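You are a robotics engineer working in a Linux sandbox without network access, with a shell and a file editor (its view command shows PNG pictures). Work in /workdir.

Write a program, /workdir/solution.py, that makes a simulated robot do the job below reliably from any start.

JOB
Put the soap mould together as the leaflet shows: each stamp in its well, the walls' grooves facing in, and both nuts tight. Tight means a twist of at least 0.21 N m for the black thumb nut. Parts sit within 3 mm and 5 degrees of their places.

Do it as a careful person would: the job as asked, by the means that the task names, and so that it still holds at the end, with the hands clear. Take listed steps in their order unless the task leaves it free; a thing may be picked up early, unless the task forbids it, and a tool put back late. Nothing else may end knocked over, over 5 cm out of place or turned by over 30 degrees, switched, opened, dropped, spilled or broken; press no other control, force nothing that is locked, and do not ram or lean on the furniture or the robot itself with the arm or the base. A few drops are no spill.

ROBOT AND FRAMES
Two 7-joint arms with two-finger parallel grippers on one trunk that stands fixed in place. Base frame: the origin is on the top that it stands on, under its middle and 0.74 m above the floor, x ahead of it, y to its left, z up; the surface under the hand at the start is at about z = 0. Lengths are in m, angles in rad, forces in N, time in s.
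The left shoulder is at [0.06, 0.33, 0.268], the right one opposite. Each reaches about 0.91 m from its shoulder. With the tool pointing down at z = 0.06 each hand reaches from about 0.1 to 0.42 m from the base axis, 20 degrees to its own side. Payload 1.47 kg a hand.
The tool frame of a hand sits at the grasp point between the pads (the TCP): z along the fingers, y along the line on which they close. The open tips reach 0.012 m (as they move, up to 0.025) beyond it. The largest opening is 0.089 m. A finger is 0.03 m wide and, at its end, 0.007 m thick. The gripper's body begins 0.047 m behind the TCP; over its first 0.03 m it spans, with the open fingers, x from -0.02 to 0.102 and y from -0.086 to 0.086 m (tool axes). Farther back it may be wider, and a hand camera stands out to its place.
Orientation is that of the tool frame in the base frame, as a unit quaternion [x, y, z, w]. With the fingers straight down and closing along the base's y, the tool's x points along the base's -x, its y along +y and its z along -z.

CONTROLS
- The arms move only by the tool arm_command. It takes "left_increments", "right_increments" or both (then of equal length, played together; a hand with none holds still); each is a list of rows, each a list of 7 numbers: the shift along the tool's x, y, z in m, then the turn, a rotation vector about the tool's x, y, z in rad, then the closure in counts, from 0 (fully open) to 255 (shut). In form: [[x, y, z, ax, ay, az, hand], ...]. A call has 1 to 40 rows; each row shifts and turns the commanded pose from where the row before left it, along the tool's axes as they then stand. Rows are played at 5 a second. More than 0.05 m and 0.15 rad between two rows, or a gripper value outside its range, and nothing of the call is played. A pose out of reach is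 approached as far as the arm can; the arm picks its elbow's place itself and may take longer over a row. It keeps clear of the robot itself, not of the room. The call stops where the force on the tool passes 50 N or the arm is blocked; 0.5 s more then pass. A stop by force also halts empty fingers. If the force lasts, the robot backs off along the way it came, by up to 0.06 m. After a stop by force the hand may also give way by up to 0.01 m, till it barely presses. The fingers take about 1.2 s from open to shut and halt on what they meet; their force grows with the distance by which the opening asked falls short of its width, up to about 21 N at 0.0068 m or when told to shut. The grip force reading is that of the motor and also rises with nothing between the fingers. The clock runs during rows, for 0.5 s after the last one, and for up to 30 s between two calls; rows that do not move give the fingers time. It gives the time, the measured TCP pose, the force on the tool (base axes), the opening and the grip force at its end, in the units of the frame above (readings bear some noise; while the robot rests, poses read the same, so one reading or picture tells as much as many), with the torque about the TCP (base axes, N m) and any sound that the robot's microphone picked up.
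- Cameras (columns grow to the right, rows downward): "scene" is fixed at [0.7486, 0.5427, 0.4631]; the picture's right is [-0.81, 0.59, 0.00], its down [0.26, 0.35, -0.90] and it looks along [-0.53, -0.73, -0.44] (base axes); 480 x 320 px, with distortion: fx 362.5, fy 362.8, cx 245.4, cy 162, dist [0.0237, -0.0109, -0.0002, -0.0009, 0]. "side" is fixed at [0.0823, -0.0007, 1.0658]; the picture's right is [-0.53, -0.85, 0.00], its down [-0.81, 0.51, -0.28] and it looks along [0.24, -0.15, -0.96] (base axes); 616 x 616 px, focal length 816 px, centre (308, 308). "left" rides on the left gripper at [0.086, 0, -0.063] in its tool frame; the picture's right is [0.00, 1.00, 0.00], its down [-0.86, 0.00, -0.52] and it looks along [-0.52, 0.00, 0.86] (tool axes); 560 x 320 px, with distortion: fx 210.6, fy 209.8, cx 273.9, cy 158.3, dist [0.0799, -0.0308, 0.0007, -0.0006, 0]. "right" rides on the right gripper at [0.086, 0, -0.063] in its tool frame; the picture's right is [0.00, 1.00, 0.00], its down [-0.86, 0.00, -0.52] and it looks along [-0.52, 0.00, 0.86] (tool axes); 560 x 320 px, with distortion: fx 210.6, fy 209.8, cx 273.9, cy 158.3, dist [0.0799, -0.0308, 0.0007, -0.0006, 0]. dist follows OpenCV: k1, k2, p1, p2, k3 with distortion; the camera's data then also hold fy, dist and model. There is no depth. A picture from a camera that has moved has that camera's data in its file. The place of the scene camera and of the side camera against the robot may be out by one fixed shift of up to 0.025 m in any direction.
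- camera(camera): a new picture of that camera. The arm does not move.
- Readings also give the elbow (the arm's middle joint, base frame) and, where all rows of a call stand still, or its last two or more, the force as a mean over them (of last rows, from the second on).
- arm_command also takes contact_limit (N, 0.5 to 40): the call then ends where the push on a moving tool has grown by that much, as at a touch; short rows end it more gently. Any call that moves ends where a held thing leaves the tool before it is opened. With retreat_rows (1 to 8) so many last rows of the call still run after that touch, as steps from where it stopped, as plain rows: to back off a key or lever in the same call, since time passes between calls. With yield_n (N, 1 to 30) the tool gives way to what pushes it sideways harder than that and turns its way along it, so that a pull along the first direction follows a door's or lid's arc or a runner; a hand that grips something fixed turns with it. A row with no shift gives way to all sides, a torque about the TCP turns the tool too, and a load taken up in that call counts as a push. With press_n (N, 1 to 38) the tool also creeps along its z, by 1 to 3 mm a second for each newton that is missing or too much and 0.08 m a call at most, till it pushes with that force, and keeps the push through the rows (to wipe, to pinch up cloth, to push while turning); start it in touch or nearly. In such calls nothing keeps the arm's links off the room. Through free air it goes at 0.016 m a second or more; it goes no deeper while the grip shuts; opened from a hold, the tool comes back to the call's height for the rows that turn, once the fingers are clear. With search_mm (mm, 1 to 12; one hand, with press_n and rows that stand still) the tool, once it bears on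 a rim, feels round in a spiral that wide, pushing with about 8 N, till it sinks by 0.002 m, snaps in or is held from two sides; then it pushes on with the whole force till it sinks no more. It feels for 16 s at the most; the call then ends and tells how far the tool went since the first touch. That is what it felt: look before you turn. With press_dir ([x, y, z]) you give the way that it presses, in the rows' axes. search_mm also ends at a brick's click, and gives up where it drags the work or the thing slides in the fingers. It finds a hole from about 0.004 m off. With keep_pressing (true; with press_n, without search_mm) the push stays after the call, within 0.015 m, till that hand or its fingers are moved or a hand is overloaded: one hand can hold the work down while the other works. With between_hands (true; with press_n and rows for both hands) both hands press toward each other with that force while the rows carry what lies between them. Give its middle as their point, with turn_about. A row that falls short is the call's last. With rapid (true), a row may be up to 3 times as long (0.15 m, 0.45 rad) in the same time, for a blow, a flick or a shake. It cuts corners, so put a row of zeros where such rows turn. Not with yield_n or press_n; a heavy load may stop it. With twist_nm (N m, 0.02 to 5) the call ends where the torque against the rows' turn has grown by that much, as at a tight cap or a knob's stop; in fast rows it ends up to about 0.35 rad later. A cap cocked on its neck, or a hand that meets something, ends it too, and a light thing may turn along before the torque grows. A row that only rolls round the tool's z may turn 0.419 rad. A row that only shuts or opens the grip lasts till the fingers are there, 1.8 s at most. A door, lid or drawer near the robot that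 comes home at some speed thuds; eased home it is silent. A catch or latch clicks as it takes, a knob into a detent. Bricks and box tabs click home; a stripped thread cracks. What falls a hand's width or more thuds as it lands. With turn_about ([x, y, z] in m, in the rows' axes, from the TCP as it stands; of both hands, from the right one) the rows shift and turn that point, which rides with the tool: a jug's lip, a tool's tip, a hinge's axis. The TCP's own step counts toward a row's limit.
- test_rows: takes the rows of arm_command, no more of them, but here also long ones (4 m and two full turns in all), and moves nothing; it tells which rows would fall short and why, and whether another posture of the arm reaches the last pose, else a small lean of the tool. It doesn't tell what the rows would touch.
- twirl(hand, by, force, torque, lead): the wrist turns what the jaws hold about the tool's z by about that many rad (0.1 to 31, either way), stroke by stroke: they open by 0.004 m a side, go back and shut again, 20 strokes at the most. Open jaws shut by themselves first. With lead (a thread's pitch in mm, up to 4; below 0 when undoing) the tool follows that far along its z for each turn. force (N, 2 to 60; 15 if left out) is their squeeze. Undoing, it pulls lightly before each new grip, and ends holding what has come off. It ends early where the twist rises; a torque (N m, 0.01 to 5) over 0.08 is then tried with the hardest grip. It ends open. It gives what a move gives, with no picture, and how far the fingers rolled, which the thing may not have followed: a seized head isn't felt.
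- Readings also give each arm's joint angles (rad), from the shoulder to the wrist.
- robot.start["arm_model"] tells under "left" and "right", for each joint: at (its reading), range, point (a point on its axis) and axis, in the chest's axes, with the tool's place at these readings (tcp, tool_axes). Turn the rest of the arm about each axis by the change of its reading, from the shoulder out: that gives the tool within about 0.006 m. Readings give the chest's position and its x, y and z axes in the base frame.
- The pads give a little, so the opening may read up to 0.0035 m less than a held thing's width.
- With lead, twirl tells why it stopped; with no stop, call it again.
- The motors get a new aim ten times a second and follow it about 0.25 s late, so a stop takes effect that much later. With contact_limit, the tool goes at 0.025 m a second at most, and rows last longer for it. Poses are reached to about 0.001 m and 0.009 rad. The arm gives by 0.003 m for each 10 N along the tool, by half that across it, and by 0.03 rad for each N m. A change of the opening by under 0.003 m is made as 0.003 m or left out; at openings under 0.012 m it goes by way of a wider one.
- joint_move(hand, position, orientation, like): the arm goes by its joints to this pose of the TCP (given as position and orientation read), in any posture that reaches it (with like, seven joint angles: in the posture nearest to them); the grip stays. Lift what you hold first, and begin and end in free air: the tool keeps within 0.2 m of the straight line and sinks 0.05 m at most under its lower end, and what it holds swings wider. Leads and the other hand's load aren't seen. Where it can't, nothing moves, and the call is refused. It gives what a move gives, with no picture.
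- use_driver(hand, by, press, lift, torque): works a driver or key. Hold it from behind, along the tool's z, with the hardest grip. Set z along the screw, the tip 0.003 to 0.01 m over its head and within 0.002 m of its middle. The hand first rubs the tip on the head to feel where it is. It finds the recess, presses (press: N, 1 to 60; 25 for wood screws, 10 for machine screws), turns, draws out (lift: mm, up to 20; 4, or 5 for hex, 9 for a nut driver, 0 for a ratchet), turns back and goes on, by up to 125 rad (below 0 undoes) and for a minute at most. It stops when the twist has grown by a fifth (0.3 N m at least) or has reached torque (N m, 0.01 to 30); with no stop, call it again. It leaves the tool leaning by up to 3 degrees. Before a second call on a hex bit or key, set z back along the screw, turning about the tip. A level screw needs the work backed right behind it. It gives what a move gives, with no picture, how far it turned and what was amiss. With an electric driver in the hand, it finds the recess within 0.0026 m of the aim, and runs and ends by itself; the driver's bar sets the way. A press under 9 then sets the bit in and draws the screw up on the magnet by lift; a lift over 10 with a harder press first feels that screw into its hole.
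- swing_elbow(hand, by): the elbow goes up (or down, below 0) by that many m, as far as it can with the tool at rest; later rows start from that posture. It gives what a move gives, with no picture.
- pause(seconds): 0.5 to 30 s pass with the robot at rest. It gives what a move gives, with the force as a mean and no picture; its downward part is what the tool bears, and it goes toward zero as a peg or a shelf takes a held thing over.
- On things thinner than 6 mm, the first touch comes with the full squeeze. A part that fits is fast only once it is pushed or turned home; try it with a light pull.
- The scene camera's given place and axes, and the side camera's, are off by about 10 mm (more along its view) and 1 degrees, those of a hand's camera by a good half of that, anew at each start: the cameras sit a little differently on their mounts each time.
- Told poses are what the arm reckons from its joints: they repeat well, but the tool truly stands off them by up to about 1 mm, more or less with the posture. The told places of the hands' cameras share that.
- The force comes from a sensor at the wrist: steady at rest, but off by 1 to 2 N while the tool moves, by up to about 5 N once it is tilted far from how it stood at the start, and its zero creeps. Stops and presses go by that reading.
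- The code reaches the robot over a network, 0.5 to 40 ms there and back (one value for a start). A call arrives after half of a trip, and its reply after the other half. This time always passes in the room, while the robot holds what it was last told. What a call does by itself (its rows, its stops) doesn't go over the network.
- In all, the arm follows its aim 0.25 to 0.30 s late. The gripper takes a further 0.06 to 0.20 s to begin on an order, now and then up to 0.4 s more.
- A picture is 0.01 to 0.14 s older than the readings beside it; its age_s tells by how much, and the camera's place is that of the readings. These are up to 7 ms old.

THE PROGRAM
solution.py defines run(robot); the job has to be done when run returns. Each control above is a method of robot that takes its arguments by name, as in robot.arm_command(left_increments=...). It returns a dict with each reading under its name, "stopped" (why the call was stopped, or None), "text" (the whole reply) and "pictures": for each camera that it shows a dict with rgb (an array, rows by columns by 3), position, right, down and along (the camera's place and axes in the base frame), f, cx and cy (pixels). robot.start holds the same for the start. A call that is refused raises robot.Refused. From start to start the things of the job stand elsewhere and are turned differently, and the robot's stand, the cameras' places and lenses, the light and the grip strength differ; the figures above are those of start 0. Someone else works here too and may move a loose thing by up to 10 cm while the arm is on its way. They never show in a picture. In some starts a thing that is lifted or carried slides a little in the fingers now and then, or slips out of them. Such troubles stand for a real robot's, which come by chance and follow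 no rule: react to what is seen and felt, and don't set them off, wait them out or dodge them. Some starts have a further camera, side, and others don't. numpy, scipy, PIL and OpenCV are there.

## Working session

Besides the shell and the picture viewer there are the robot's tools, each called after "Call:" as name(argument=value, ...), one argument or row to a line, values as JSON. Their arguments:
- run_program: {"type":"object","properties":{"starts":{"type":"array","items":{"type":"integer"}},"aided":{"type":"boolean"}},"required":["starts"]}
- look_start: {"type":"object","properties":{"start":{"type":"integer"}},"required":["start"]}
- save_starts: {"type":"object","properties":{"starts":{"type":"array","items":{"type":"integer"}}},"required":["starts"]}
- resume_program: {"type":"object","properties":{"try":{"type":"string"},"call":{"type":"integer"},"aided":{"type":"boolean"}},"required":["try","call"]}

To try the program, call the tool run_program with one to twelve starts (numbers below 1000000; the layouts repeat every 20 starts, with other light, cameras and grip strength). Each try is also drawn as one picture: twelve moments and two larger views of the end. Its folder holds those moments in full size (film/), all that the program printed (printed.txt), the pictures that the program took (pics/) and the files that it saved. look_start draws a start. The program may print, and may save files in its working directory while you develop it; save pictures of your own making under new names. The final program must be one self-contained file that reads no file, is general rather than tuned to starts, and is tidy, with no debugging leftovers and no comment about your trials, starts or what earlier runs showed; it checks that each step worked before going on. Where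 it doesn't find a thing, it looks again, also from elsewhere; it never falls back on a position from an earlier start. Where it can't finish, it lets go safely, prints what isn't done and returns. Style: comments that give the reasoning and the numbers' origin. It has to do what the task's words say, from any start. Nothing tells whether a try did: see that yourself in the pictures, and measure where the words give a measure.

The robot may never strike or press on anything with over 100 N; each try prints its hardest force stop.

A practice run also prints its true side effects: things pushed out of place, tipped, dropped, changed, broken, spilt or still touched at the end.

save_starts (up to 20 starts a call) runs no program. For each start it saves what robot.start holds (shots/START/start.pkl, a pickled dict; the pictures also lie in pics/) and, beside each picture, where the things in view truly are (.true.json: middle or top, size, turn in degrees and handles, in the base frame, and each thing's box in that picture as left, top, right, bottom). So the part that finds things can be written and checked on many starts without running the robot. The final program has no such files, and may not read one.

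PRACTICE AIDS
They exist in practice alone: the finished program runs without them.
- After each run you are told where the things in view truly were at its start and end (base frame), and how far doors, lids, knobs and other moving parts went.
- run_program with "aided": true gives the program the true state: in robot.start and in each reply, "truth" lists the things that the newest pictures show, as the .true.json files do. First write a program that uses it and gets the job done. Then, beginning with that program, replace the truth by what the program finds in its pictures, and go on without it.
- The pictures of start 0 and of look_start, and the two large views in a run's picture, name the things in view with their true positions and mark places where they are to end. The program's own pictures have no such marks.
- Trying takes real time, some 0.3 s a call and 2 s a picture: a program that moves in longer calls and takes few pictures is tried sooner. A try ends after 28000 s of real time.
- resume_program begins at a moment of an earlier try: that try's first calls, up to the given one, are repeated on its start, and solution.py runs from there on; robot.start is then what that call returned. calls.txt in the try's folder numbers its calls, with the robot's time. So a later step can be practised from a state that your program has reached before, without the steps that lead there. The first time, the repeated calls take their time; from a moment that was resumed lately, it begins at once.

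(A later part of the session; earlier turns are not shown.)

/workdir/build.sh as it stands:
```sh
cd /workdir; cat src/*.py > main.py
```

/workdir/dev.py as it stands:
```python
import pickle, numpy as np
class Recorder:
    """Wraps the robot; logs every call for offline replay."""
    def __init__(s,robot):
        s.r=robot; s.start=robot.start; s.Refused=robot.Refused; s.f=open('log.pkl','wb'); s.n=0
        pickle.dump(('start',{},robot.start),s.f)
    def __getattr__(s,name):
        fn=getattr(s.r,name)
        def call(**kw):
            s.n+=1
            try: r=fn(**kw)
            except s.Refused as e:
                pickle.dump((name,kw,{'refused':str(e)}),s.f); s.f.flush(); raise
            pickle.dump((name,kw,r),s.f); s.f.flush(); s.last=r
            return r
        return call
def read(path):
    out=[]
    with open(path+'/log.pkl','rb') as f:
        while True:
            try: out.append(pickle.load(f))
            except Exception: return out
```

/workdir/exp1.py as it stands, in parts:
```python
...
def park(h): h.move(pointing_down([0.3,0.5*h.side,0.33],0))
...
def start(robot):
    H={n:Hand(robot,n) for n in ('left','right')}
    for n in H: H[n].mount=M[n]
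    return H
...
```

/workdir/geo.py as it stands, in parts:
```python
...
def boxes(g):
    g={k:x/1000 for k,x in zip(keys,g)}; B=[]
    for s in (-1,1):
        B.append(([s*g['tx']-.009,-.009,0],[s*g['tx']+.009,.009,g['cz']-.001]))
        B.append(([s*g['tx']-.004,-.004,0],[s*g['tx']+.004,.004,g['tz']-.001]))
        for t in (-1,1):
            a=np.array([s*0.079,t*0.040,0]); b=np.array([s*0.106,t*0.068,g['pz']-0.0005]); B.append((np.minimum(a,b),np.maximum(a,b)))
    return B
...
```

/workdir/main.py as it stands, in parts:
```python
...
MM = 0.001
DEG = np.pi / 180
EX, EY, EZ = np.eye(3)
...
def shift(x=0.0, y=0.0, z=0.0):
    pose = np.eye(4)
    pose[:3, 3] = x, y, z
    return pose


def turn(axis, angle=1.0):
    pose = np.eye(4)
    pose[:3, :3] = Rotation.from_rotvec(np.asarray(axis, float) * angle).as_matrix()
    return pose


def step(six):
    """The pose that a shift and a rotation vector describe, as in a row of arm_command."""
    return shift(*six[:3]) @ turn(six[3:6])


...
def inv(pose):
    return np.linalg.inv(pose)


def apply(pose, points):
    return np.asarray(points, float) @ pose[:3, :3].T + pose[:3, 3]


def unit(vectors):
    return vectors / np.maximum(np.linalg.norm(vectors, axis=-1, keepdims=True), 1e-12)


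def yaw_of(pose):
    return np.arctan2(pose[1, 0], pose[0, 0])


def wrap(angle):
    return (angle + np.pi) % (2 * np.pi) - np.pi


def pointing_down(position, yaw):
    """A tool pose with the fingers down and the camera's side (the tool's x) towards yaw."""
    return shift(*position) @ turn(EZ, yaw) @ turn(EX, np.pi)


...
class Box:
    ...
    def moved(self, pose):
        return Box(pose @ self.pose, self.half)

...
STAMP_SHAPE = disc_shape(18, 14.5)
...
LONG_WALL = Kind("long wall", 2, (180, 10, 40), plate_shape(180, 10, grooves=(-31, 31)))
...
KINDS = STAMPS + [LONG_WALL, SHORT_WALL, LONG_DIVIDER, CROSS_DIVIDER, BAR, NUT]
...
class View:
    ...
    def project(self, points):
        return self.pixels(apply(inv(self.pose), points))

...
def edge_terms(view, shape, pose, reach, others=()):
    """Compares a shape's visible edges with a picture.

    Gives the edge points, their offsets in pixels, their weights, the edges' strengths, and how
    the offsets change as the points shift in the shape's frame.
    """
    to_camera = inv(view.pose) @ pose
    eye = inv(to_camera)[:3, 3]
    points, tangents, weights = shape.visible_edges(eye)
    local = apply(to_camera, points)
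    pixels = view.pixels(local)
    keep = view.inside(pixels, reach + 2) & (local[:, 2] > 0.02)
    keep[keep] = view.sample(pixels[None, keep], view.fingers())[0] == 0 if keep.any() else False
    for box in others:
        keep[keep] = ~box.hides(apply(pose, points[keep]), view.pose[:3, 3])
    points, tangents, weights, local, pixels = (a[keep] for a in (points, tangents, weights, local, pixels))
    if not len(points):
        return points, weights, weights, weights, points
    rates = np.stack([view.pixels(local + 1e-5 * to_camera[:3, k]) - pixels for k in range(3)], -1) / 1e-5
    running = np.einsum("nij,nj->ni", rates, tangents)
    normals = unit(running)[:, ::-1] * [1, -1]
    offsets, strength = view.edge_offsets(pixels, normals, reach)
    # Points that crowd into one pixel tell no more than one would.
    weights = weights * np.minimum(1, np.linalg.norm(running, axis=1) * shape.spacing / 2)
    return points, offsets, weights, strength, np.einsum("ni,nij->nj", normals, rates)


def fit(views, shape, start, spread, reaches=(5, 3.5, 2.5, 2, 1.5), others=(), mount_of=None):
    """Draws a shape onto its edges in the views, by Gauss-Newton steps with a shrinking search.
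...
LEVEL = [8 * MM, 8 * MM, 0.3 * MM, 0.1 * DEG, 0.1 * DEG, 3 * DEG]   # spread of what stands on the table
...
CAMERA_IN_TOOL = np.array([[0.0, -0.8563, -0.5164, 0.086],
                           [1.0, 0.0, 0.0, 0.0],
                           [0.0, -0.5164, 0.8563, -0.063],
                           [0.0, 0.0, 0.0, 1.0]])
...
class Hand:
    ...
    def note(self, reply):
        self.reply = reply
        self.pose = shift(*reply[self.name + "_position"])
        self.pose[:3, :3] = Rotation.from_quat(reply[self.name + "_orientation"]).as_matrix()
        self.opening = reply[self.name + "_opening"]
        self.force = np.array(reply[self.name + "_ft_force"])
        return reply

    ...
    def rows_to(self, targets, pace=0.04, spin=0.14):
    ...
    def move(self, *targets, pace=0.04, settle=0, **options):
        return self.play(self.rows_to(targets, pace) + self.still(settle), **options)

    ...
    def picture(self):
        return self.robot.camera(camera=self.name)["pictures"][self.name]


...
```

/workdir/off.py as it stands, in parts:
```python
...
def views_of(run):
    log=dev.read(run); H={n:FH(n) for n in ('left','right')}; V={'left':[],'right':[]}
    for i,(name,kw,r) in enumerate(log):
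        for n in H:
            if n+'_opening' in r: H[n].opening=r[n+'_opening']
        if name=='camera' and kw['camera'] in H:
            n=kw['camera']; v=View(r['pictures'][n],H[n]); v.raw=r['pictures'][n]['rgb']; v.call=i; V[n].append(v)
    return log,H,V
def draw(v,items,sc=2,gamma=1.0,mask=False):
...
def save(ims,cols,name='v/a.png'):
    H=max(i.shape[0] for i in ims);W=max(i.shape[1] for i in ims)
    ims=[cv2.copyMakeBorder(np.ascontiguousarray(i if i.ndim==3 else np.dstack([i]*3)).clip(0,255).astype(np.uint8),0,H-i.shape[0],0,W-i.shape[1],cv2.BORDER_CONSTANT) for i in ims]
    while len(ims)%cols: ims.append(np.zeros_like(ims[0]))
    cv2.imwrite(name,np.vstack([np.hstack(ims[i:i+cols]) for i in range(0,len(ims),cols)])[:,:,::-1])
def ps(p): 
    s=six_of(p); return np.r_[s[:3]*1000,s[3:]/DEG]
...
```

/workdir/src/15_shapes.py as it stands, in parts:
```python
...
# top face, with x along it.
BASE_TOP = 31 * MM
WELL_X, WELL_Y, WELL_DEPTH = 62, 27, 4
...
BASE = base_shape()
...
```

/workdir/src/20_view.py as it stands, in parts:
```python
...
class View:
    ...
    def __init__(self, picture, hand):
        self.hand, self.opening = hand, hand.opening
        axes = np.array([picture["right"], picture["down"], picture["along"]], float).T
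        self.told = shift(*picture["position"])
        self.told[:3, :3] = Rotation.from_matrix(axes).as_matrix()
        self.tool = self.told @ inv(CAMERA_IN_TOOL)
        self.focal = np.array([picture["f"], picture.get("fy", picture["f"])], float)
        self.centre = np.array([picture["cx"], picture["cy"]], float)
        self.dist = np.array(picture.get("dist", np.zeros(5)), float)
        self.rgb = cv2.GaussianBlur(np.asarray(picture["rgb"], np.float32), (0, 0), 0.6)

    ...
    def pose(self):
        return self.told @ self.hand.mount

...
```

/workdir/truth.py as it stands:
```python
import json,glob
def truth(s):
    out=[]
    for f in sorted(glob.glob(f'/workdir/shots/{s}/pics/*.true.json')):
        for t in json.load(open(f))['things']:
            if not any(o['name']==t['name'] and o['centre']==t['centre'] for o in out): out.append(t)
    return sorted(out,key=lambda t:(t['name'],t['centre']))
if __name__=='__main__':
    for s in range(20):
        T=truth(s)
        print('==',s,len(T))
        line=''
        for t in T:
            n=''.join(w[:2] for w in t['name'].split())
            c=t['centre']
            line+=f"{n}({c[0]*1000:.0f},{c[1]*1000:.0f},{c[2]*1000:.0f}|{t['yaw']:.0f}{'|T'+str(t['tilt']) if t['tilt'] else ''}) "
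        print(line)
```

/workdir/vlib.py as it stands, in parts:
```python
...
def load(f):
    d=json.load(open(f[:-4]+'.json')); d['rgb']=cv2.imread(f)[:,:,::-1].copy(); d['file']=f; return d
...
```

Call:
resume_program(
  try="009_start0",
  call=130,
)

```text
start 0: the program ran to its end; ended at 208 s after 11 calls; force stops 2, the hardest at 54 N; side effects: sm side0 is still touched; picture: runs/010_start0/film.png
truly, at the start (base frame, m): soap mould base middle [0.367, -0.155, 0.047], turned -88.0 degrees; long wall middle [0.239, 0.149, 0.028], turned 90.0 degrees; short wall middle [0.395, 0.213, 0.028], turned 90.0 degrees; cross divider middle [0.447, 0.215, 0.028], turned -90.0 degrees; long wall middle [0.291, 0.149, 0.028], turned 90.0 degrees; short wall middle [0.395, 0.085, 0.028], turned 90.0 degrees; cross divider middle [0.447, 0.081, 0.028], turned -90.0 degrees; long divider middle [0.343, 0.149, 0.028], turned -90.0 degrees; lavender stamp middle [0.222, -0.318, 0.007], turned -157.0 degrees; lavender stamp middle [0.233, -0.383, 0.015], turned -149.0 degrees; pine stamp middle [0.398, -0.376, 0.015], turned 177.0 degrees; pine stamp middle [0.399, -0.434, 0.015], turned -176.0 degrees; honey stamp middle [0.451, -0.366, 0.015], turned -90.0 degrees; honey stamp middle [0.451, -0.436, 0.015], turned -90.0 degrees; clamp bar middle [0.37, -0.499, 0.022], turned -4.0 degrees; black thumb nut middle [0.335, -0.578, 0.009], turned 124.0 degrees
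truly, at the end (base frame, m): soap mould base middle [0.367, -0.155, 0.047], turned -88.0 degrees; long wall middle [0.311, -0.156, 0.072], turned -88.0 degrees; short wall middle [0.395, 0.213, 0.028], turned 90.0 degrees; cross divider middle [0.447, 0.215, 0.028], turned -90.0 degrees; long wall middle [0.291, 0.149, 0.028], turned 90.0 degrees; short wall middle [0.395, 0.085, 0.028], turned 90.0 degrees; cross divider middle [0.447, 0.081, 0.028], turned -90.0 degrees; long divider middle [0.343, 0.149, 0.028], turned -90.0 degrees; lavender stamp middle [0.222, -0.318, 0.007], turned -157.0 degrees; lavender stamp middle [0.233, -0.383, 0.015], turned -149.0 degrees; pine stamp middle [0.341, -0.156, 0.035], turned 179.0 degrees; pine stamp middle [0.394, -0.155, 0.035], turned -176.0 degrees; honey stamp middle [0.397, -0.216, 0.035], turned -95.0 degrees; honey stamp middle [0.343, -0.218, 0.035], turned -90.0 degrees; clamp bar middle [0.37, -0.499, 0.022], turned -4.0 degrees; black thumb nut middle [0.335, -0.578, 0.009], turned 124.0 degrees
  press 4 stop None pos [ 310.8 -158.3   98.5] F [-0.7  6.2  4.7] T [0.2, 0.31, 0.13] open 0.0101 
[-0.38, 6.0, 3.78]
  press 8 stop None pos [ 310.9 -158.6   98.5] F [-1.4  7.7  7.9] T [0.2, 0.3, 0.13] open 0.0101 
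[-1.22, 7.75, 7.84]
  press 12 stop None pos [ 310.8 -158.8   98.3] F [-0.5  8.3 11.8] T [0.14, 0.33, 0.11] open 0.0101 
[-0.66, 8.18, 11.58]
  press 16 stop None pos [ 310.7 -160.1   93.8] F [-1.5  6.2 14.5] T [0.01, 0.05, -0.02] open 0.0101 
[-1.25, 7.27, 13.79]
  press 20 stop None pos [ 310.7 -161.7   83.3] F [-0.7  2.3 15.2] T [-0.04, 0.07, -0.05] open 0.0101 
[-1.27, 3.47, 15.17]
  press 25 stop None pos [ 310.8 -162.1   62. ] F [-0.9 -1.  16.4] T [-0.02, 0.07, 0.01] open 0.0097 
[-0.58, 0.19, 16.1]
```

```bash
cd /workdir && cat > t3.py <<'E'
from off import *
log,H,V=views_of('runs/010_start0')
save([cv2.resize((255*(v.raw/255)**0.7).astype(np.uint8),None,fx=2,fy=2,interpolation=cv2.INTER_CUBIC) for v in V['right']+V['left']],1)
E
python t3.py
```

```text
(no output)
```

View /workdir/v/a.png

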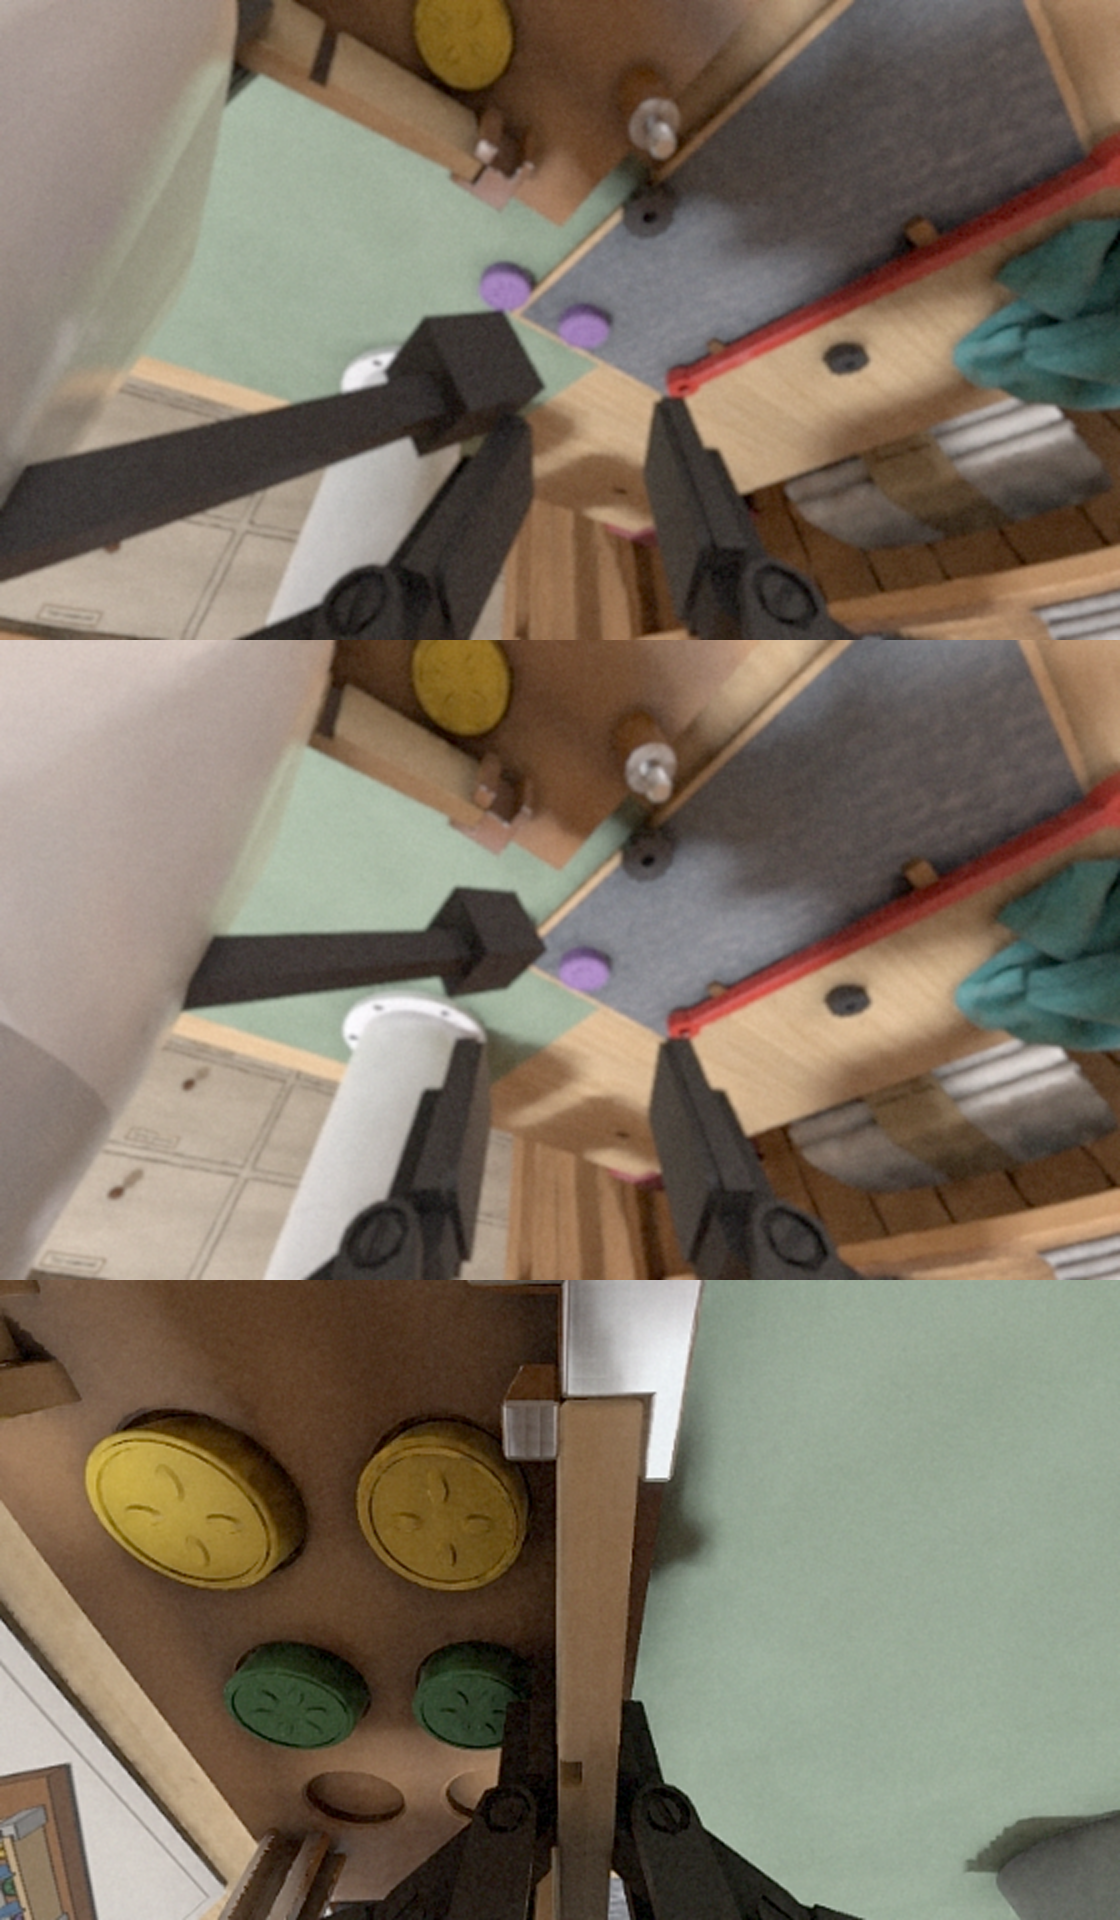

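```bash
cd /workdir
sed -i 's/BASE_TOP = 31 \* MM/BASE_TOP = 32 * MM/' src/15_shapes.py && sh build.sh && cat > t3.py <<'E'
from off import *
import pickle
log,H,V=views_of('runs/008_start0')
M=pickle.load(open('mount0.pkl','rb'))
b=shift(0.367,-0.1553,BASE_TOP)@turn(EZ,92.1*DEG)
for n in H:
    H[n].mount=M[n]
    f=fit(V[n][:9],BASE,b,LEVEL,(4,3,2,1.5,1.5,1.5),mount_of=H[n]); print(ps(f.pose),ps(H[n].mount),f.support)
M={n:H[n].mount for n in H}
pickle.dump(M,open('mount0.pkl','wb'))
log,H,V=views_of('runs/009_start0')
for n in H: H[n].mount=M[n]
ims=[]
for k,(p,z) in enumerate((((.239,.149),.0534),((.291,.149),.0546))):
    v0,v=V['left'][2*k:2*k+2]
    f=fit([v0],LONG_WALL.shape,shift(*p,0.028)@turn(EZ,90*DEG),[3*MM,3*MM,2*MM,1*DEG,1*DEG,2*DEG]); print(ps(f.pose),f.support)
    held=shift(0,0,z-0.028)@turn(EX,np.pi)@turn(EZ,np.pi*k)
    f2=fit([v],LONG_WALL.shape,v.tool@held,[3*MM,0.5*MM,2*MM,0.2*DEG,2*DEG,0.2*DEG]); print(ps(inv(v.tool@held)@f2.pose),f2.support)
    ims+=[draw(v0,[(LONG_WALL.shape,f.pose)],4,0.7)[:,1000:1300],draw(v,[(LONG_WALL.shape,f2.pose),(LONG_WALL.shape,v.tool@held,(255,0,0))],4,0.7,mask=True)[:,950:1350]]
v=V['right'][7]; held=shift(0,0,0.039-0.01525)@turn(EX,np.pi)
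f2=fit([v],STAMP_SHAPE,v.tool@held,[3*MM,0.5*MM,2*MM,0.2*DEG,2*DEG,0.2*DEG]); print(ps(inv(v.tool@held)@f2.pose),f2.support)
ims.append(draw(v,[(STAMP_SHAPE,f2.pose),(STAMP_SHAPE,v.tool@held,(255,0,0))],4,0.6,mask=True)[:,950:1350])
cv2.imwrite('v/a.png',np.hstack(ims)[:,:,::-1])
E
python t3.py
```

```text
[ 366.75 -155.32   32.09    0.04   -0.02   92.25] [-6.34  0.02 -9.19  0.29 -0.21  0.13] 0.8086493539420726
[ 368.22 -155.98   31.93    0.04   -0.03   92.19] [-5.3  -3.85  3.27 -0.4  -0.26  0.13] 0.7333474125116602
[238.54 148.15  27.14  -0.08   0.05  89.98] 0.8410160262790659
[-0.12  0.5  -0.11 -0.03 -0.34 -0.01] 0.7457892529505695
[290.66 148.76  27.35  -0.04   0.01  89.95] 0.9544852663057889
[ 0.02  0.09 -2.37 -0.01  0.    0.04] 0.7369002719895343
[-2.42 -0.25 -2.25 -0.   -0.69 -0.  ] 0.7428193889490123
```

View /workdir/v/a.png

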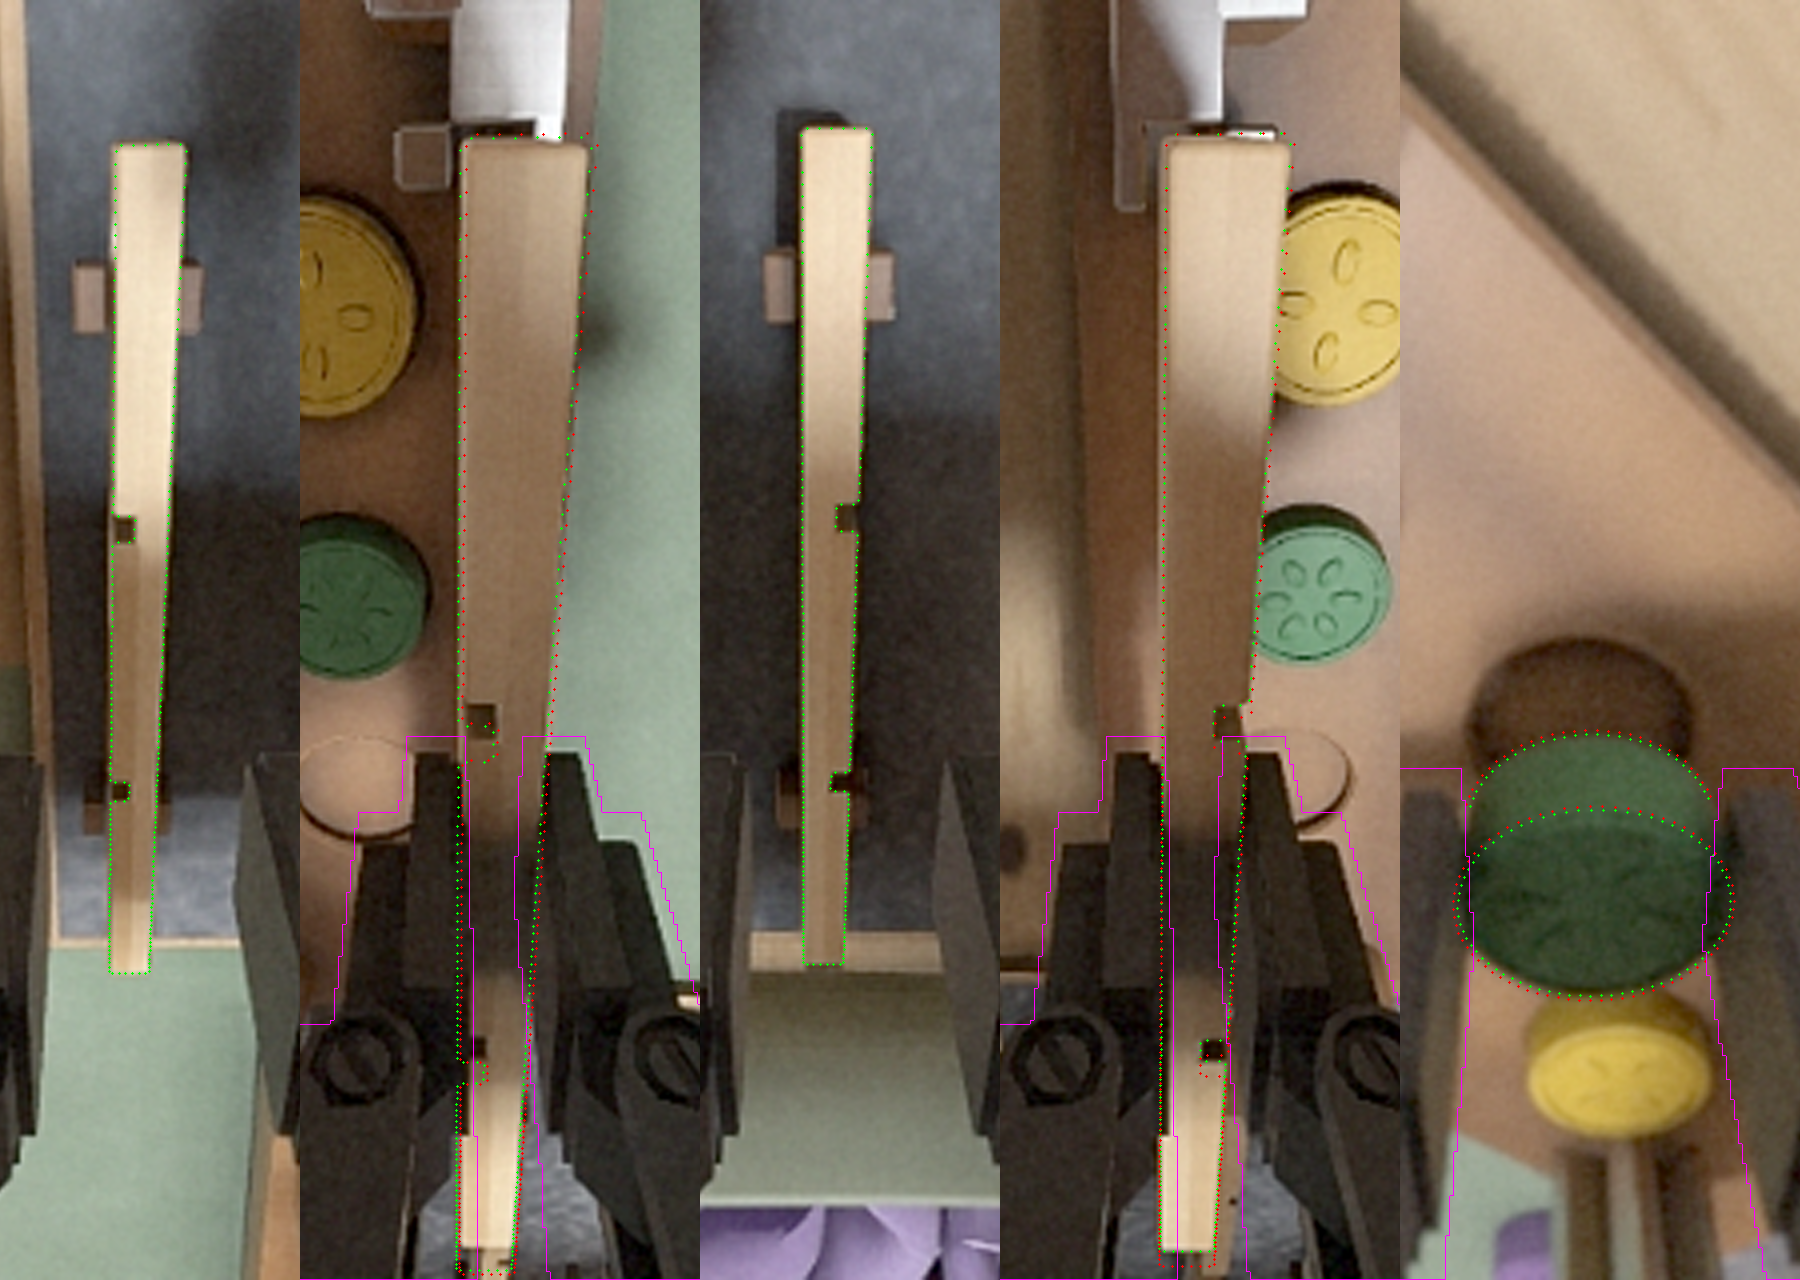

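```bash
cd /workdir && cat > t3.py <<'E'
from off import *
import pickle
M=pickle.load(open('mount0.pkl','rb'))
log,H,V=views_of('runs/009_start0')
for n in H: H[n].mount=M[n]
for n in H:
  for v in V[n][:4]:
    r=log[v.call-1][2]; p=shift(*r[n+'_position']); p[:3,:3]=Rotation.from_quat(r[n+'_orientation']).as_matrix()
    print(n,ps(inv(p)@v.tool),ps(inv(p)@v.told), log[v.call][2]['pictures'][n]['age_s'])
b=shift(0.3668,-0.1553,BASE_TOP)@turn(EZ,92.2*DEG)
for n in H:
  for v in V[n][1::2]:
    f=fit([v],BASE,b,[3*MM]*3+[1*DEG]*3); print(n,ps(f.pose),f.support,f.count)
from truth import truth
for v in V['left']:
  for t in truth(0):
    k=[k for k in KINDS if k.name==t['name']]
    if k and k[0].height>0.03:
        f=fit([v],k[0].shape,shift(*t['centre'])@turn(EZ,t['yaw']*DEG),[3*MM]*3+[.1*DEG,.1*DEG,1*DEG])
        if f.count>30 and f.support>0.6: print(v.call,t['name'],t['centre'],ps(f.pose),round(f.support,2),round(f.count))
E
python t3.py
```

```text
left [-0.04 -0.83 -0.28 -0.03 -0.1   0.06] [ 86.07  -0.77 -63.14 -24.45 -24.44  87.64] 0.093
left [ 0.18  0.66 -0.36  0.05 -0.07  0.01] [ 86.26   0.74 -63.27 -24.37 -24.46  87.57] 0.098
left [ 0.26  0.37 -0.27  0.04 -0.09  0.13] [ 86.37   0.61 -63.14 -24.38 -24.51  87.68] 0.104
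left [ 0.28  0.93 -0.17 -0.03 -0.01  0.14] [ 86.3    1.11 -63.16 -24.38 -24.39  87.73] 0.073
right [ 0.22  1.1   0.44 -0.09 -0.02  0.01] [ 86.25   1.02 -62.53 -24.45 -24.32  87.61] 0.078
right [ 0.09  0.86  0.16 -0.09 -0.01  0.09] [ 86.11   0.89 -62.83 -24.43 -24.33  87.69] 0.097
right [ 0.38  0.84  0.27  0.01 -0.04  0.05] [ 86.43   0.93 -62.67 -24.38 -24.42  87.62] 0.094
right [ 0.21  0.68  0.53  0.02 -0.06  0.08] [ 86.28   0.82 -62.38 -24.39 -24.45  87.65] 0.085
left [ 366.53 -155.29   32.11   -0.06   -0.2    92.31] 0.682931786729254 296.29720205182184
left [ 366.64 -156.05   32.46    0.35    0.32   92.25] 0.5433293154941042 296.7661062938747
right [ 367.66 -155.71   32.27   -0.17   -0.08   92.37] 0.6287199887950182 221.8
right [ 367.72 -155.34   32.04    0.04    0.05   92.26] 0.6736124910194502 224.79999999999998
right [ 367.76 -155.82   32.19   -0.14   -0.08   92.27] 0.6562420246182589 256.5
right [ 368.03 -155.63   32.15   -0.09    0.17   92.23] 0.660461762307506 281.4
right [ 368.21 -156.15   31.96    0.09    0.09   92.19] 0.6686337863682692 432.893365885383
right [ 368.1  -156.24   31.96    0.      0.12   92.21] 0.6998251987308132 400.1619517541618
119 cross divider [0.447, 0.081, 0.028] [448.93  79.86  25.62   0.01   0.   -89.89] 0.77 122
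119 long divider [0.343, 0.149, 0.028] [343.21 148.08  26.45   0.02  -0.03 -89.97] 0.81 178
119 long wall [0.239, 0.149, 0.028] [238.54 148.18  27.17  -0.     0.    89.99] 0.84 105
119 long wall [0.291, 0.149, 0.028] [290.95 148.13  26.58  -0.01  -0.    90.03] 0.88 149
119 short wall [0.395, 0.085, 0.028] [395.85  83.44  26.13  -0.01   0.    89.92] 0.87 140
119 short wall [0.395, 0.213, 0.028] [395.5  212.27  26.31  -0.01  -0.01  90.03] 0.89 118
127 cross divider [0.447, 0.081, 0.028] [446.13  81.52  27.65   0.    -0.   -90.36] 0.72 45
127 short wall [0.395, 0.085, 0.028] [394.4   85.37  27.19   0.    -0.    90.  ] 0.71 34
139 cross divider [0.447, 0.081, 0.028] [448.8   82.25  25.27   0.02  -0.02 -89.91] 0.86 94
139 cross divider [0.447, 0.215, 0.028] [448.45 217.53  25.61   0.    -0.01 -90.09] 0.87 106
139 long divider [0.343, 0.149, 0.028] [343.09 149.15  26.16   0.03  -0.02 -90.04] 0.88 140
139 long wall [0.291, 0.149, 0.028] [290.65 148.78  27.32  -0.     0.    89.95] 0.95 105
139 short wall [0.395, 0.085, 0.028] [395.2   84.95  26.42  -0.01  -0.01  89.85] 0.82 114
139 short wall [0.395, 0.213, 0.028] [395.46 213.9   26.15  -0.01  -0.    90.  ] 0.88 122
```

```bash
cd /workdir && cat > ba1.py <<'E'
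from off import *
import pickle,sys
from scipy.optimize import least_squares
from truth import truth
M=pickle.load(open('mount0.pkl','rb'))
log,H,V=views_of('runs/008_start0')
n=sys.argv[1]; H[n].mount=M[n]
print(log[V[n][0].call][2]['pictures'][n]['position'],log[V[n][0].call][2]['pictures'][n]['right'])
views=V[n][:9]+V[n][9:14] if n=='left' else V[n][:19]
objs=[(BASE,shift(0.3668,-0.1553,BASE_TOP)@turn(EZ,92.2*DEG),'base')]
for t in truth(0):
    k=[k for k in KINDS if k.name==t['name']]
    if k and (k[0].height>0.03)==(n=='left'): objs.append((k[0].shape,shift(*t['centre'])@turn(EZ,t['yaw']*DEG),t['name']))
f0=views[0].focal.copy(); c0=views[0].centre.copy(); d0=views[0].dist.copy()
N=len(objs)
def setp(p):
    H[n].mount=M[n]@step(np.r_[p[:3]*MM,p[3:6]*DEG])
    for v in views: v.focal=f0*(1+p[6:8]/100); v.centre=c0+p[8:10]; v.dist=d0+[p[10]/100,p[11]/100,0,0,0]
    return [o[1]@shift(*p[12+5*i:15+5*i]*MM)@turn(EZ,p[15+5*i]*DEG)@np.diag([1+p[16+5*i]/100]*3+[1]) for i,o in enumerate(objs)]
for mode in ('mount','intr','scale'):
  p=np.zeros(12+5*N)
  sig=np.r_[[10]*3,[1]*3,[5 if mode=='intr' else 1e-4]*6,np.tile([5,5,5,2,3 if mode=='scale' else 1e-4],N)]; sig[14]=1e-3
  for reach in (3,2,1.5):
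    P=setp(p); obs=[]
    for v in views:
        for i,o in enumerate(objs):
            others=[b.moved(q) for j,(q,oo) in enumerate(zip(P,objs)) if j!=i for b in oo[0].boxes[-3:]]
            pts,off,w,st,rate=edge_terms(v,o[0],P[i],reach,others)
            if len(pts)<10: continue
            u=v.project(apply(P[i],pts)); J=np.stack([v.project(apply(P[i],pts+1e-5*e))-u for e in np.eye(3)],-1)/1e-5
            nrm=unit(np.einsum('nij,nj->ni',np.linalg.pinv(J.transpose(0,2,1)),rate))
            obs.append((v,i,pts,u+off[:,None]*nrm,nrm,np.sqrt(w*st**2/(st**2+.16))))
    def res(p):
        P=setp(p); return np.concatenate([((v.project(apply(P[i],pts))-u)*nrm).sum(1)*w for v,i,pts,u,nrm,w in obs]+[p/sig])
    r=least_squares(res,p,loss='soft_l1',f_scale=0.3,x_scale=sig,max_nfev=6); p=r.x
  P=setp(p); print(mode,round(r.cost,1),'mount',ps(H[n].mount),'intr',p[6:12])
  for i,o in enumerate(objs): print('   ',o[2],p[12+5*i:17+5*i])
E
python ba1.py left; python ba1.py right
```

```text
[0.43 0.42 0.33] [ 0. -1.  0.]
mount 657.1 mount [-6.4  -0.16 -9.11  0.3  -0.19  0.19] intr [ 0.  0. -0. -0.  0.  0.]
    base [-0.04  0.05 -0.   -0.01 -0.  ]
    cross divider [-0.52 -0.5  -0.87 -0.04 -0.  ]
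    cross divider [-0.58 -0.25 -1.08 -0.01 -0.  ]
    long divider [ 0.27 -0.4  -0.93 -0.03 -0.  ]
    long wall [-0.18  0.51 -1.14 -0.02 -0.  ]
    long wall [-0.25  0.42 -1.05 -0.05 -0.  ]
    short wall [-0.22  0.42 -1.02 -0.06 -0.  ]
    short wall [-0.41  0.36 -1.06 -0.07 -0.  ]
intr 633.2 mount [-6.71 -0.27 -9.91  0.28 -0.24  0.2 ] intr [ 0.42  0.41 -0.54 -0.14 -0.06  0.01]
    base [-0.    0.06 -0.   -0.   -0.  ]
    cross divider [-0.61 -0.52 -0.89 -0.02 -0.  ]
    cross divider [-0.63 -0.27 -1.08 -0.02 -0.  ]
    long divider [ 0.22 -0.43 -0.84 -0.03 -0.  ]
    long wall [-0.1   0.56 -1.06  0.05 -0.  ]
    long wall [-0.19  0.45 -0.91 -0.02 -0.  ]
    short wall [-0.16  0.46 -0.94 -0.04 -0.  ]
    short wall [-0.35  0.4  -0.9  -0.07 -0.  ]
scale 583.1 mount [-6.36 -0.16 -8.99  0.29 -0.2   0.2 ] intr [ 0.  0. -0. -0. -0. -0.]
    base [ 0.01  0.06 -0.   -0.02 -0.04]
    cross divider [-0.63 -0.55 -0.74 -0.04 -1.06]
    cross divider [-0.49 -0.31 -0.91 -0.01 -1.02]
    long divider [ 0.19 -0.43 -0.82 -0.06 -0.77]
    long wall [-0.19  0.44 -1.04 -0.06 -0.5 ]
    long wall [-0.24  0.39 -0.91 -0.07 -0.61]
    short wall [-0.17  0.46 -0.91 -0.12 -0.86]
    short wall [-0.43  0.39 -0.91 -0.09 -0.61]
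[ 0.43 -0.42  0.33] [ 0. -1.  0.]
mount 999.1 mount [-5.02 -4.14  2.98 -0.45 -0.3   0.17] intr [ 0.  0. -0. -0. -0. -0.]
    base [-0.7  -1.43  0.   -0.05  0.  ]
    black thumb nut [-1.07  0.02 -1.52  0.19 -0.  ]
    clamp bar [ 1.01 -0.55 -0.63  0.22 -0.  ]
    honey stamp [ 0.59  1.05 -0.37  0.04 -0.  ]
    honey stamp [ 0.72  1.05 -0.35  7.2  -0.  ]
    lavender stamp [-0.78  1.1  -0.55  1.83 -0.  ]
    lavender stamp [-0.53  0.9  -0.48  0.01 -0.  ]
    pine stamp [-1.11  0.41 -0.71  8.43 -0.  ]
    pine stamp [-1.07  0.66 -0.68  0.02 -0.  ]
intr 979.5 mount [-5.2  -4.28  2.47 -0.45 -0.33  0.17] intr [ 0.32  0.32 -0.32 -0.22 -0.05 -0.03]
    base [-0.68 -1.39  0.   -0.05  0.  ]
    black thumb nut [-1.06 -0.01 -1.47  0.14 -0.  ]
    clamp bar [ 0.97 -0.5  -0.61  0.21 -0.  ]
    honey stamp [ 0.5   1.06 -0.39  0.   -0.  ]
    honey stamp [ 0.56  1.1  -0.22  6.53 -0.  ]
    lavender stamp [-0.84  1.09 -0.49  4.17 -0.  ]
    lavender stamp [-0.62  0.85 -0.43  0.   -0.  ]
    pine stamp [-1.06  0.29 -0.62 10.2  -0.  ]
    pine stamp [-1.06  0.58 -0.57 -0.84 -0.  ]
scale 958.0 mount [-5.04 -4.1   2.83 -0.45 -0.3   0.16] intr [ 0. -0. -0. -0.  0.  0.]
    base [-0.67 -1.42  0.   -0.06  0.17]
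    black thumb nut [-1.11  0.05 -1.32 -0.   -0.99]
    clamp bar [ 0.99 -0.55 -0.49  0.22 -0.06]
    honey stamp [ 0.61  1.07 -0.12  0.   -0.58]
    honey stamp [ 0.74  1.08 -0.1   0.   -1.34]
    lavender stamp [-0.97  1.13 -0.31  0.   -2.41]
    lavender stamp [-0.48  1.03 -0.3   0.   -1.39]
    pine stamp [-1.12  0.46 -0.49  0.   -1.3 ]
    pine stamp [-1.07  0.64 -0.4   0.   -1.44]
```

```bash
cd /workdir && cat > t3.py <<'E'
from off import *
np.set_printoptions(precision=2)
for run in ('008_start0','009_start0'):
  log,H,V=views_of('runs/'+run)
  for n in H:
    for v in V[n][:10]:
        r=log[v.call-1][2]; p=shift(*r[n+'_position']); p[:3,:3]=Rotation.from_quat(r[n+'_orientation']).as_matrix()
        pic=log[v.call][2]['pictures'][n]
        print(run[:3],n,'tool-frame',ps(inv(p)@v.tool),'base',(v.tool-p)[:3,3]*1000,round(yaw_of(p)/DEG),list(map(float,pic['position'])))
print(pic['right'],pic['down'],pic['along'])
E
python t3.py
```

```text
008 left tool-frame [-0.41  0.25 -0.32 -0.1   0.06  0.02] base [-0.52 -0.25  0.06] 0 [0.4301, 0.4204, 0.3294]
008 left tool-frame [ 0.07 -0.56 -0.1  -0.05  0.02  0.08] base [-0.56  0.05  0.12] 90 [0.2792, 0.3918, 0.3165]
008 left tool-frame [-0.46 -0.01 -0.65 -0.1   0.    0.08] base [-0.73  0.01  0.33] 0 [0.4298, 0.1403, 0.3295]
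008 left tool-frame [ 0.19  0.51  0.    0.03 -0.02  0.04] base [-0.51 -0.19  0.05] -90 [0.2793, 0.1283, 0.3161]
008 left tool-frame [ 0.74  0.33 -0.47 -0.03  0.01  0.12] base [-0.66 -0.48  0.47] -120 [0.3077, -0.2584, 0.2257]
008 left tool-frame [-0.14  0.83 -0.29 -0.01 -0.09  0.05] base [-0.78 -0.36  0.23] -50 [0.3952, -0.1884, 0.2554]
008 left tool-frame [-0.46 -0.18 -0.21  0.01 -0.07  0.03] base [-0.49  0.1   0.21] 10 [0.4846, -0.1343, 0.2268]
008 left tool-frame [-0.41 -0.44 -0.1  -0.02 -0.05  0.04] base [-0.59 -0.15 -0.04] 60 [0.3895, -0.1162, 0.2545]
008 left tool-frame [ 0.07 -0.86 -0.08 -0.04  0.01  0.15] base [-0.86 -0.09  0.07] 100 [0.3465, -0.0376, 0.2267]
008 left tool-frame [-0.65 -0.19 -0.39 -0.09  0.04  0.01] base [-0.76  0.19 -0.  ] 0 [0.29, 0.1501, 0.1866]
008 right tool-frame [ 0.71  0.52  0.9  -0.02 -0.11  0.11] base [ 1.08 -0.51 -0.41] 0 [0.4313, -0.4204, 0.3287]
008 right tool-frame [ 0.7  -0.96  0.38  0.    0.02  0.11] base [ 0.96 -0.78 -0.19] -90 [0.2802, -0.3928, 0.3158]
008 right tool-frame [ 0.45  0.55  0.79 -0.1  -0.04  0.11] base [ 0.79 -0.55 -0.44] 0 [0.4301, -0.1403, 0.3287]
008 right tool-frame [-0.64  0.58  0.3  -0.03 -0.08  0.17] base [ 0.58 -0.54 -0.46] 90 [0.2798, -0.1301, 0.3159]
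008 right tool-frame [-0.68  0.43  0.22 -0.06 -0.08  0.14] base [ 0.71 -0.37 -0.23] 120 [0.3077, -0.0528, 0.2255]
008 right tool-frame [ 0.39  1.16  0.51 -0.07 -0.14  0.02] base [ 1.23 -0.33 -0.34] 50 [0.3946, -0.1222, 0.255]
008 right tool-frame [1.08 0.36 0.38 0.03 0.04 0.17] base [ 1.   -0.54 -0.39] -10 [0.4844, -0.1761, 0.2261]
008 right tool-frame [ 0.64 -0.58  0.79  0.03 -0.06  0.06] base [ 0.94 -0.46 -0.52] -60 [0.3886, -0.1948, 0.2541]
008 right tool-frame [ 1.07 -1.07  0.62 -0.04  0.    0.02] base [ 0.87 -1.24 -0.63] -100 [0.3463, -0.2737, 0.2261]
008 right tool-frame [ 0.62 -0.97  0.46 -0.03 -0.03  0.14] base [ 0.98 -0.73 -0.22] -90 [0.3701, -0.5381, 0.2234]
009 left tool-frame [-0.04 -0.83 -0.28 -0.03 -0.1   0.06] base [-0.83 -0.04  0.28] 90 [0.2373, 0.2357, 0.18]
009 left tool-frame [ 0.18  0.66 -0.36  0.05 -0.07  0.01] base [-0.66 -0.2   0.36] -88 [0.3118, -0.2441, 0.1956]
009 left tool-frame [ 0.26  0.37 -0.27  0.04 -0.09  0.13] base [-0.37 -0.26  0.27] -90 [0.2893, 0.0632, 0.1811]
009 left tool-frame [ 0.28  0.93 -0.17 -0.03 -0.01  0.14] base [-0.92 -0.32  0.18] -88 [0.4255, -0.2389, 0.2007]
009 right tool-frame [ 0.22  1.1   0.44 -0.09 -0.02  0.01] base [ 0.93 -0.62 -0.44] 45 [0.5121, -0.3757, 0.1538]
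009 right tool-frame [ 0.09  0.86  0.16 -0.09 -0.01  0.09] base [ 0.68 -0.54 -0.16] 45 [0.4029, -0.1583, 0.1418]
009 right tool-frame [ 0.38  0.84  0.27  0.01 -0.04  0.05] base [ 0.86 -0.33 -0.27] 45 [0.5125, -0.3053, 0.1551]
009 right tool-frame [ 0.21  0.68  0.53  0.02 -0.06  0.08] base [ 0.63 -0.34 -0.52] 45 [0.4602, -0.155, 0.15]
009 right tool-frame [ 0.19  0.83  0.59 -0.09 -0.08  0.09] base [ 0.72 -0.44 -0.59] 45 [0.4579, -0.3153, 0.1547]
009 right tool-frame [ 0.23  0.9   0.44 -0.07 -0.05  0.13] base [ 0.8  -0.47 -0.44] 45 [0.3997, -0.0962, 0.1453]
009 right tool-frame [ 0.25  0.94  0.39  0.05 -0.01  0.06] base [ 0.84 -0.49 -0.39] 45 [0.4621, -0.3739, 0.1563]
009 right tool-frame [ 0.25  0.9   0.39  0.1  -0.01  0.05] base [ 0.82 -0.46 -0.39] 45 [0.4553, -0.0949, 0.1458]
009 right tool-frame [ 0.37  1.04  0.65  0.06 -0.06  0.04] base [ 0.99 -0.48 -0.65] 45 [0.2844, -0.2578, 0.147]
009 right tool-frame [ 0.21  0.96  0.32 -0.02 -0.01  0.15] base [ 0.82 -0.53 -0.33] 45 [0.405, -0.0331, 0.1808]
[ 0.7  -0.71 -0.01] [-0.6  -0.6   0.52] [-0.38 -0.36 -0.85]
```

```bash
cd /workdir
python - <<'E'
import re
s=open('src/20_view.py').read()
s=s.replace('''        self.told = shift(*picture["position"])
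        self.told[:3, :3] = Rotation.from_matrix(axes).as_matrix()
        self.tool = self.told @ inv(CAMERA_IN_TOOL)
''','''        # The place comes from the tool's reading, since moves are reckoned in that; the picture's
        # axes have more digits than the tool's quaternion.
        self.tool = shift(*hand.pose[:3, 3])
        self.tool[:3, :3] = Rotation.from_matrix(axes @ CAMERA_IN_TOOL[:3, :3].T).as_matrix()
        self.told = self.tool @ CAMERA_IN_TOOL
''')
open('src/20_view.py','w').write(s)
s=open('off.py').read()
s=s.replace("H[n].opening=r[n+'_opening']","H[n].opening=r[n+'_opening']; H[n].pose=shift(*r[n+'_position'])")
open('off.py','w').write(s)
E
sh build.sh; cat > t3.py <<'E'
from off import *
import pickle
log,H,V=views_of('runs/008_start0')
print(list(log[6][2]['pictures']['left']['down']))
M=pickle.load(open('mount0.pkl','rb'))
b=shift(0.367,-0.1553,BASE_TOP)@turn(EZ,92.1*DEG)
for n in H:
    H[n].mount=M[n]
    f=fit(V[n][:9],BASE,b,LEVEL,(4,3,2,1.5,1.5,1.5),mount_of=H[n]); print(ps(f.pose),ps(H[n].mount),f.support)
    for v in V[n][2:9]: print('   ',ps(inv(f.pose)@fit([v],BASE,f.pose,[3*MM]*3+[1*DEG]*3).pose))
M={n:H[n].mount for n in H}
pickle.dump(M,open('mount0.pkl','wb'))
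E
python t3.py
```

```text
[np.float64(-1.0), np.float64(-0.0027), np.float64(0.0031)]
[ 367.44 -155.1    32.1     0.05    0.     92.22] [-6.35 -0.03 -9.45  0.29 -0.22  0.14] 0.8181156444301333
    [ 0.31 -0.01  0.17  0.17 -0.23 -0.04]
    [ 0.  0.  0. -0. -0. -0.]
    [ 0.02 -0.05 -0.29 -0.14  0.01  0.02]
    [ 0.06 -0.01  0.11  0.01  0.04  0.03]
    [-0.12  0.06  0.01  0.04 -0.05  0.02]
    [ 0.14 -0.03 -0.02  0.03  0.08  0.01]
    [ 0.06  0.07  0.   -0.07  0.   -0.06]
[ 367.38 -155.41   32.22    0.06    0.02   92.17] [-5.15 -4.46  3.37 -0.49 -0.3   0.15] 0.7258297410627281
    [ 0.18 -0.26  0.26  0.23  0.1  -0.06]
    [ 0.06 -0.13 -0.26 -0.06  0.25 -0.04]
    [-0.06 -0.06 -0.34 -0.18  0.1  -0.11]
    [0.11 0.23 0.07 0.18 0.21 0.07]
    [ 0.07 -0.15 -0.07 -0.03  0.    0.05]
    [-0.08 -0.03  0.07  0.04 -0.08  0.01]
    [ 0.43  0.24  0.06 -0.37  0.    0.03]
```

```bash
cd /workdir && cat > solution.py <<'E'
import sys
sys.path.insert(0,'/workdir')
from exp1 import *
def st(h,tag):
    r=h.reply; print(tag,(r['stopped'] or '')[:60],'t',r['t'],h.pose[:3,3]*1000,'q',np.array(r[h.name+'_joint angles']),'E',np.array(r[h.name+'_elbow']),[ (k[:30],v) for k,v in r.items() if 'out of reach' in k])
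def jm(h,p,like):
    try:
        h.note(h.robot.joint_move(hand=h.name,position=list(map(float,p[:3,3])),orientation=list(map(float,Rotation.from_matrix(p[:3,:3]).as_quat())),like=list(map(float,like))))
        h.aim=p.copy(); st(h,'jm'); print('    err',ps(inv(p)@h.pose))
    except h.robot.Refused as e: print('refused',e)
def test(h,*ps_):
    r=h.robot.test_rows(**{h.name+'_increments':h.rows_to(ps_)}); t=r['text']
    return 'ok' if 'every row is in reach' in t else ' '.join(str(v) for k,v in r.items() if k not in('text','pictures','stopped'))[:330]
def run(robot):
    robot=Recorder(robot)
    H=start(robot); l,r=H['left'],H['right']
    for h in H.values():
        h.move(pointing_down([min(h.aim[0,3],0.40),h.aim[1,3],0.35],np.pi)); park(h)
    h=r
    for yaw in (90,-90):
      p=pointing_down([0.30,-0.33,0.22],yaw*DEG)
      h.move(p,settle=1); st(h,'normal')
      for q5 in (2.8,-2.8):
        jm(h,p,[0,-0.3,0,2.2,q5,-1.0,h.side*wrap(yaw*DEG-np.pi)])
        for rad in (0.16,0.14,0.12): print('  test',rad,test(h,pointing_down([0.06+rad,-0.33,0.16],yaw*DEG),pointing_down([0.06+rad,-0.33,0.03],yaw*DEG)))
        for x,z in ((0.22,0.16),(0.22,0.07),(0.19,0.07),(0.19,0.16),(0.3,0.22)):
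            h.move(pointing_down([x,-0.33,z],yaw*DEG),settle=1); st(h,f'   {x} {z}')
        jm(h,p,[0,-0.5,0,2.4,0,1.2,h.side*wrap(yaw*DEG)])
E
```

```text
(no output)
```

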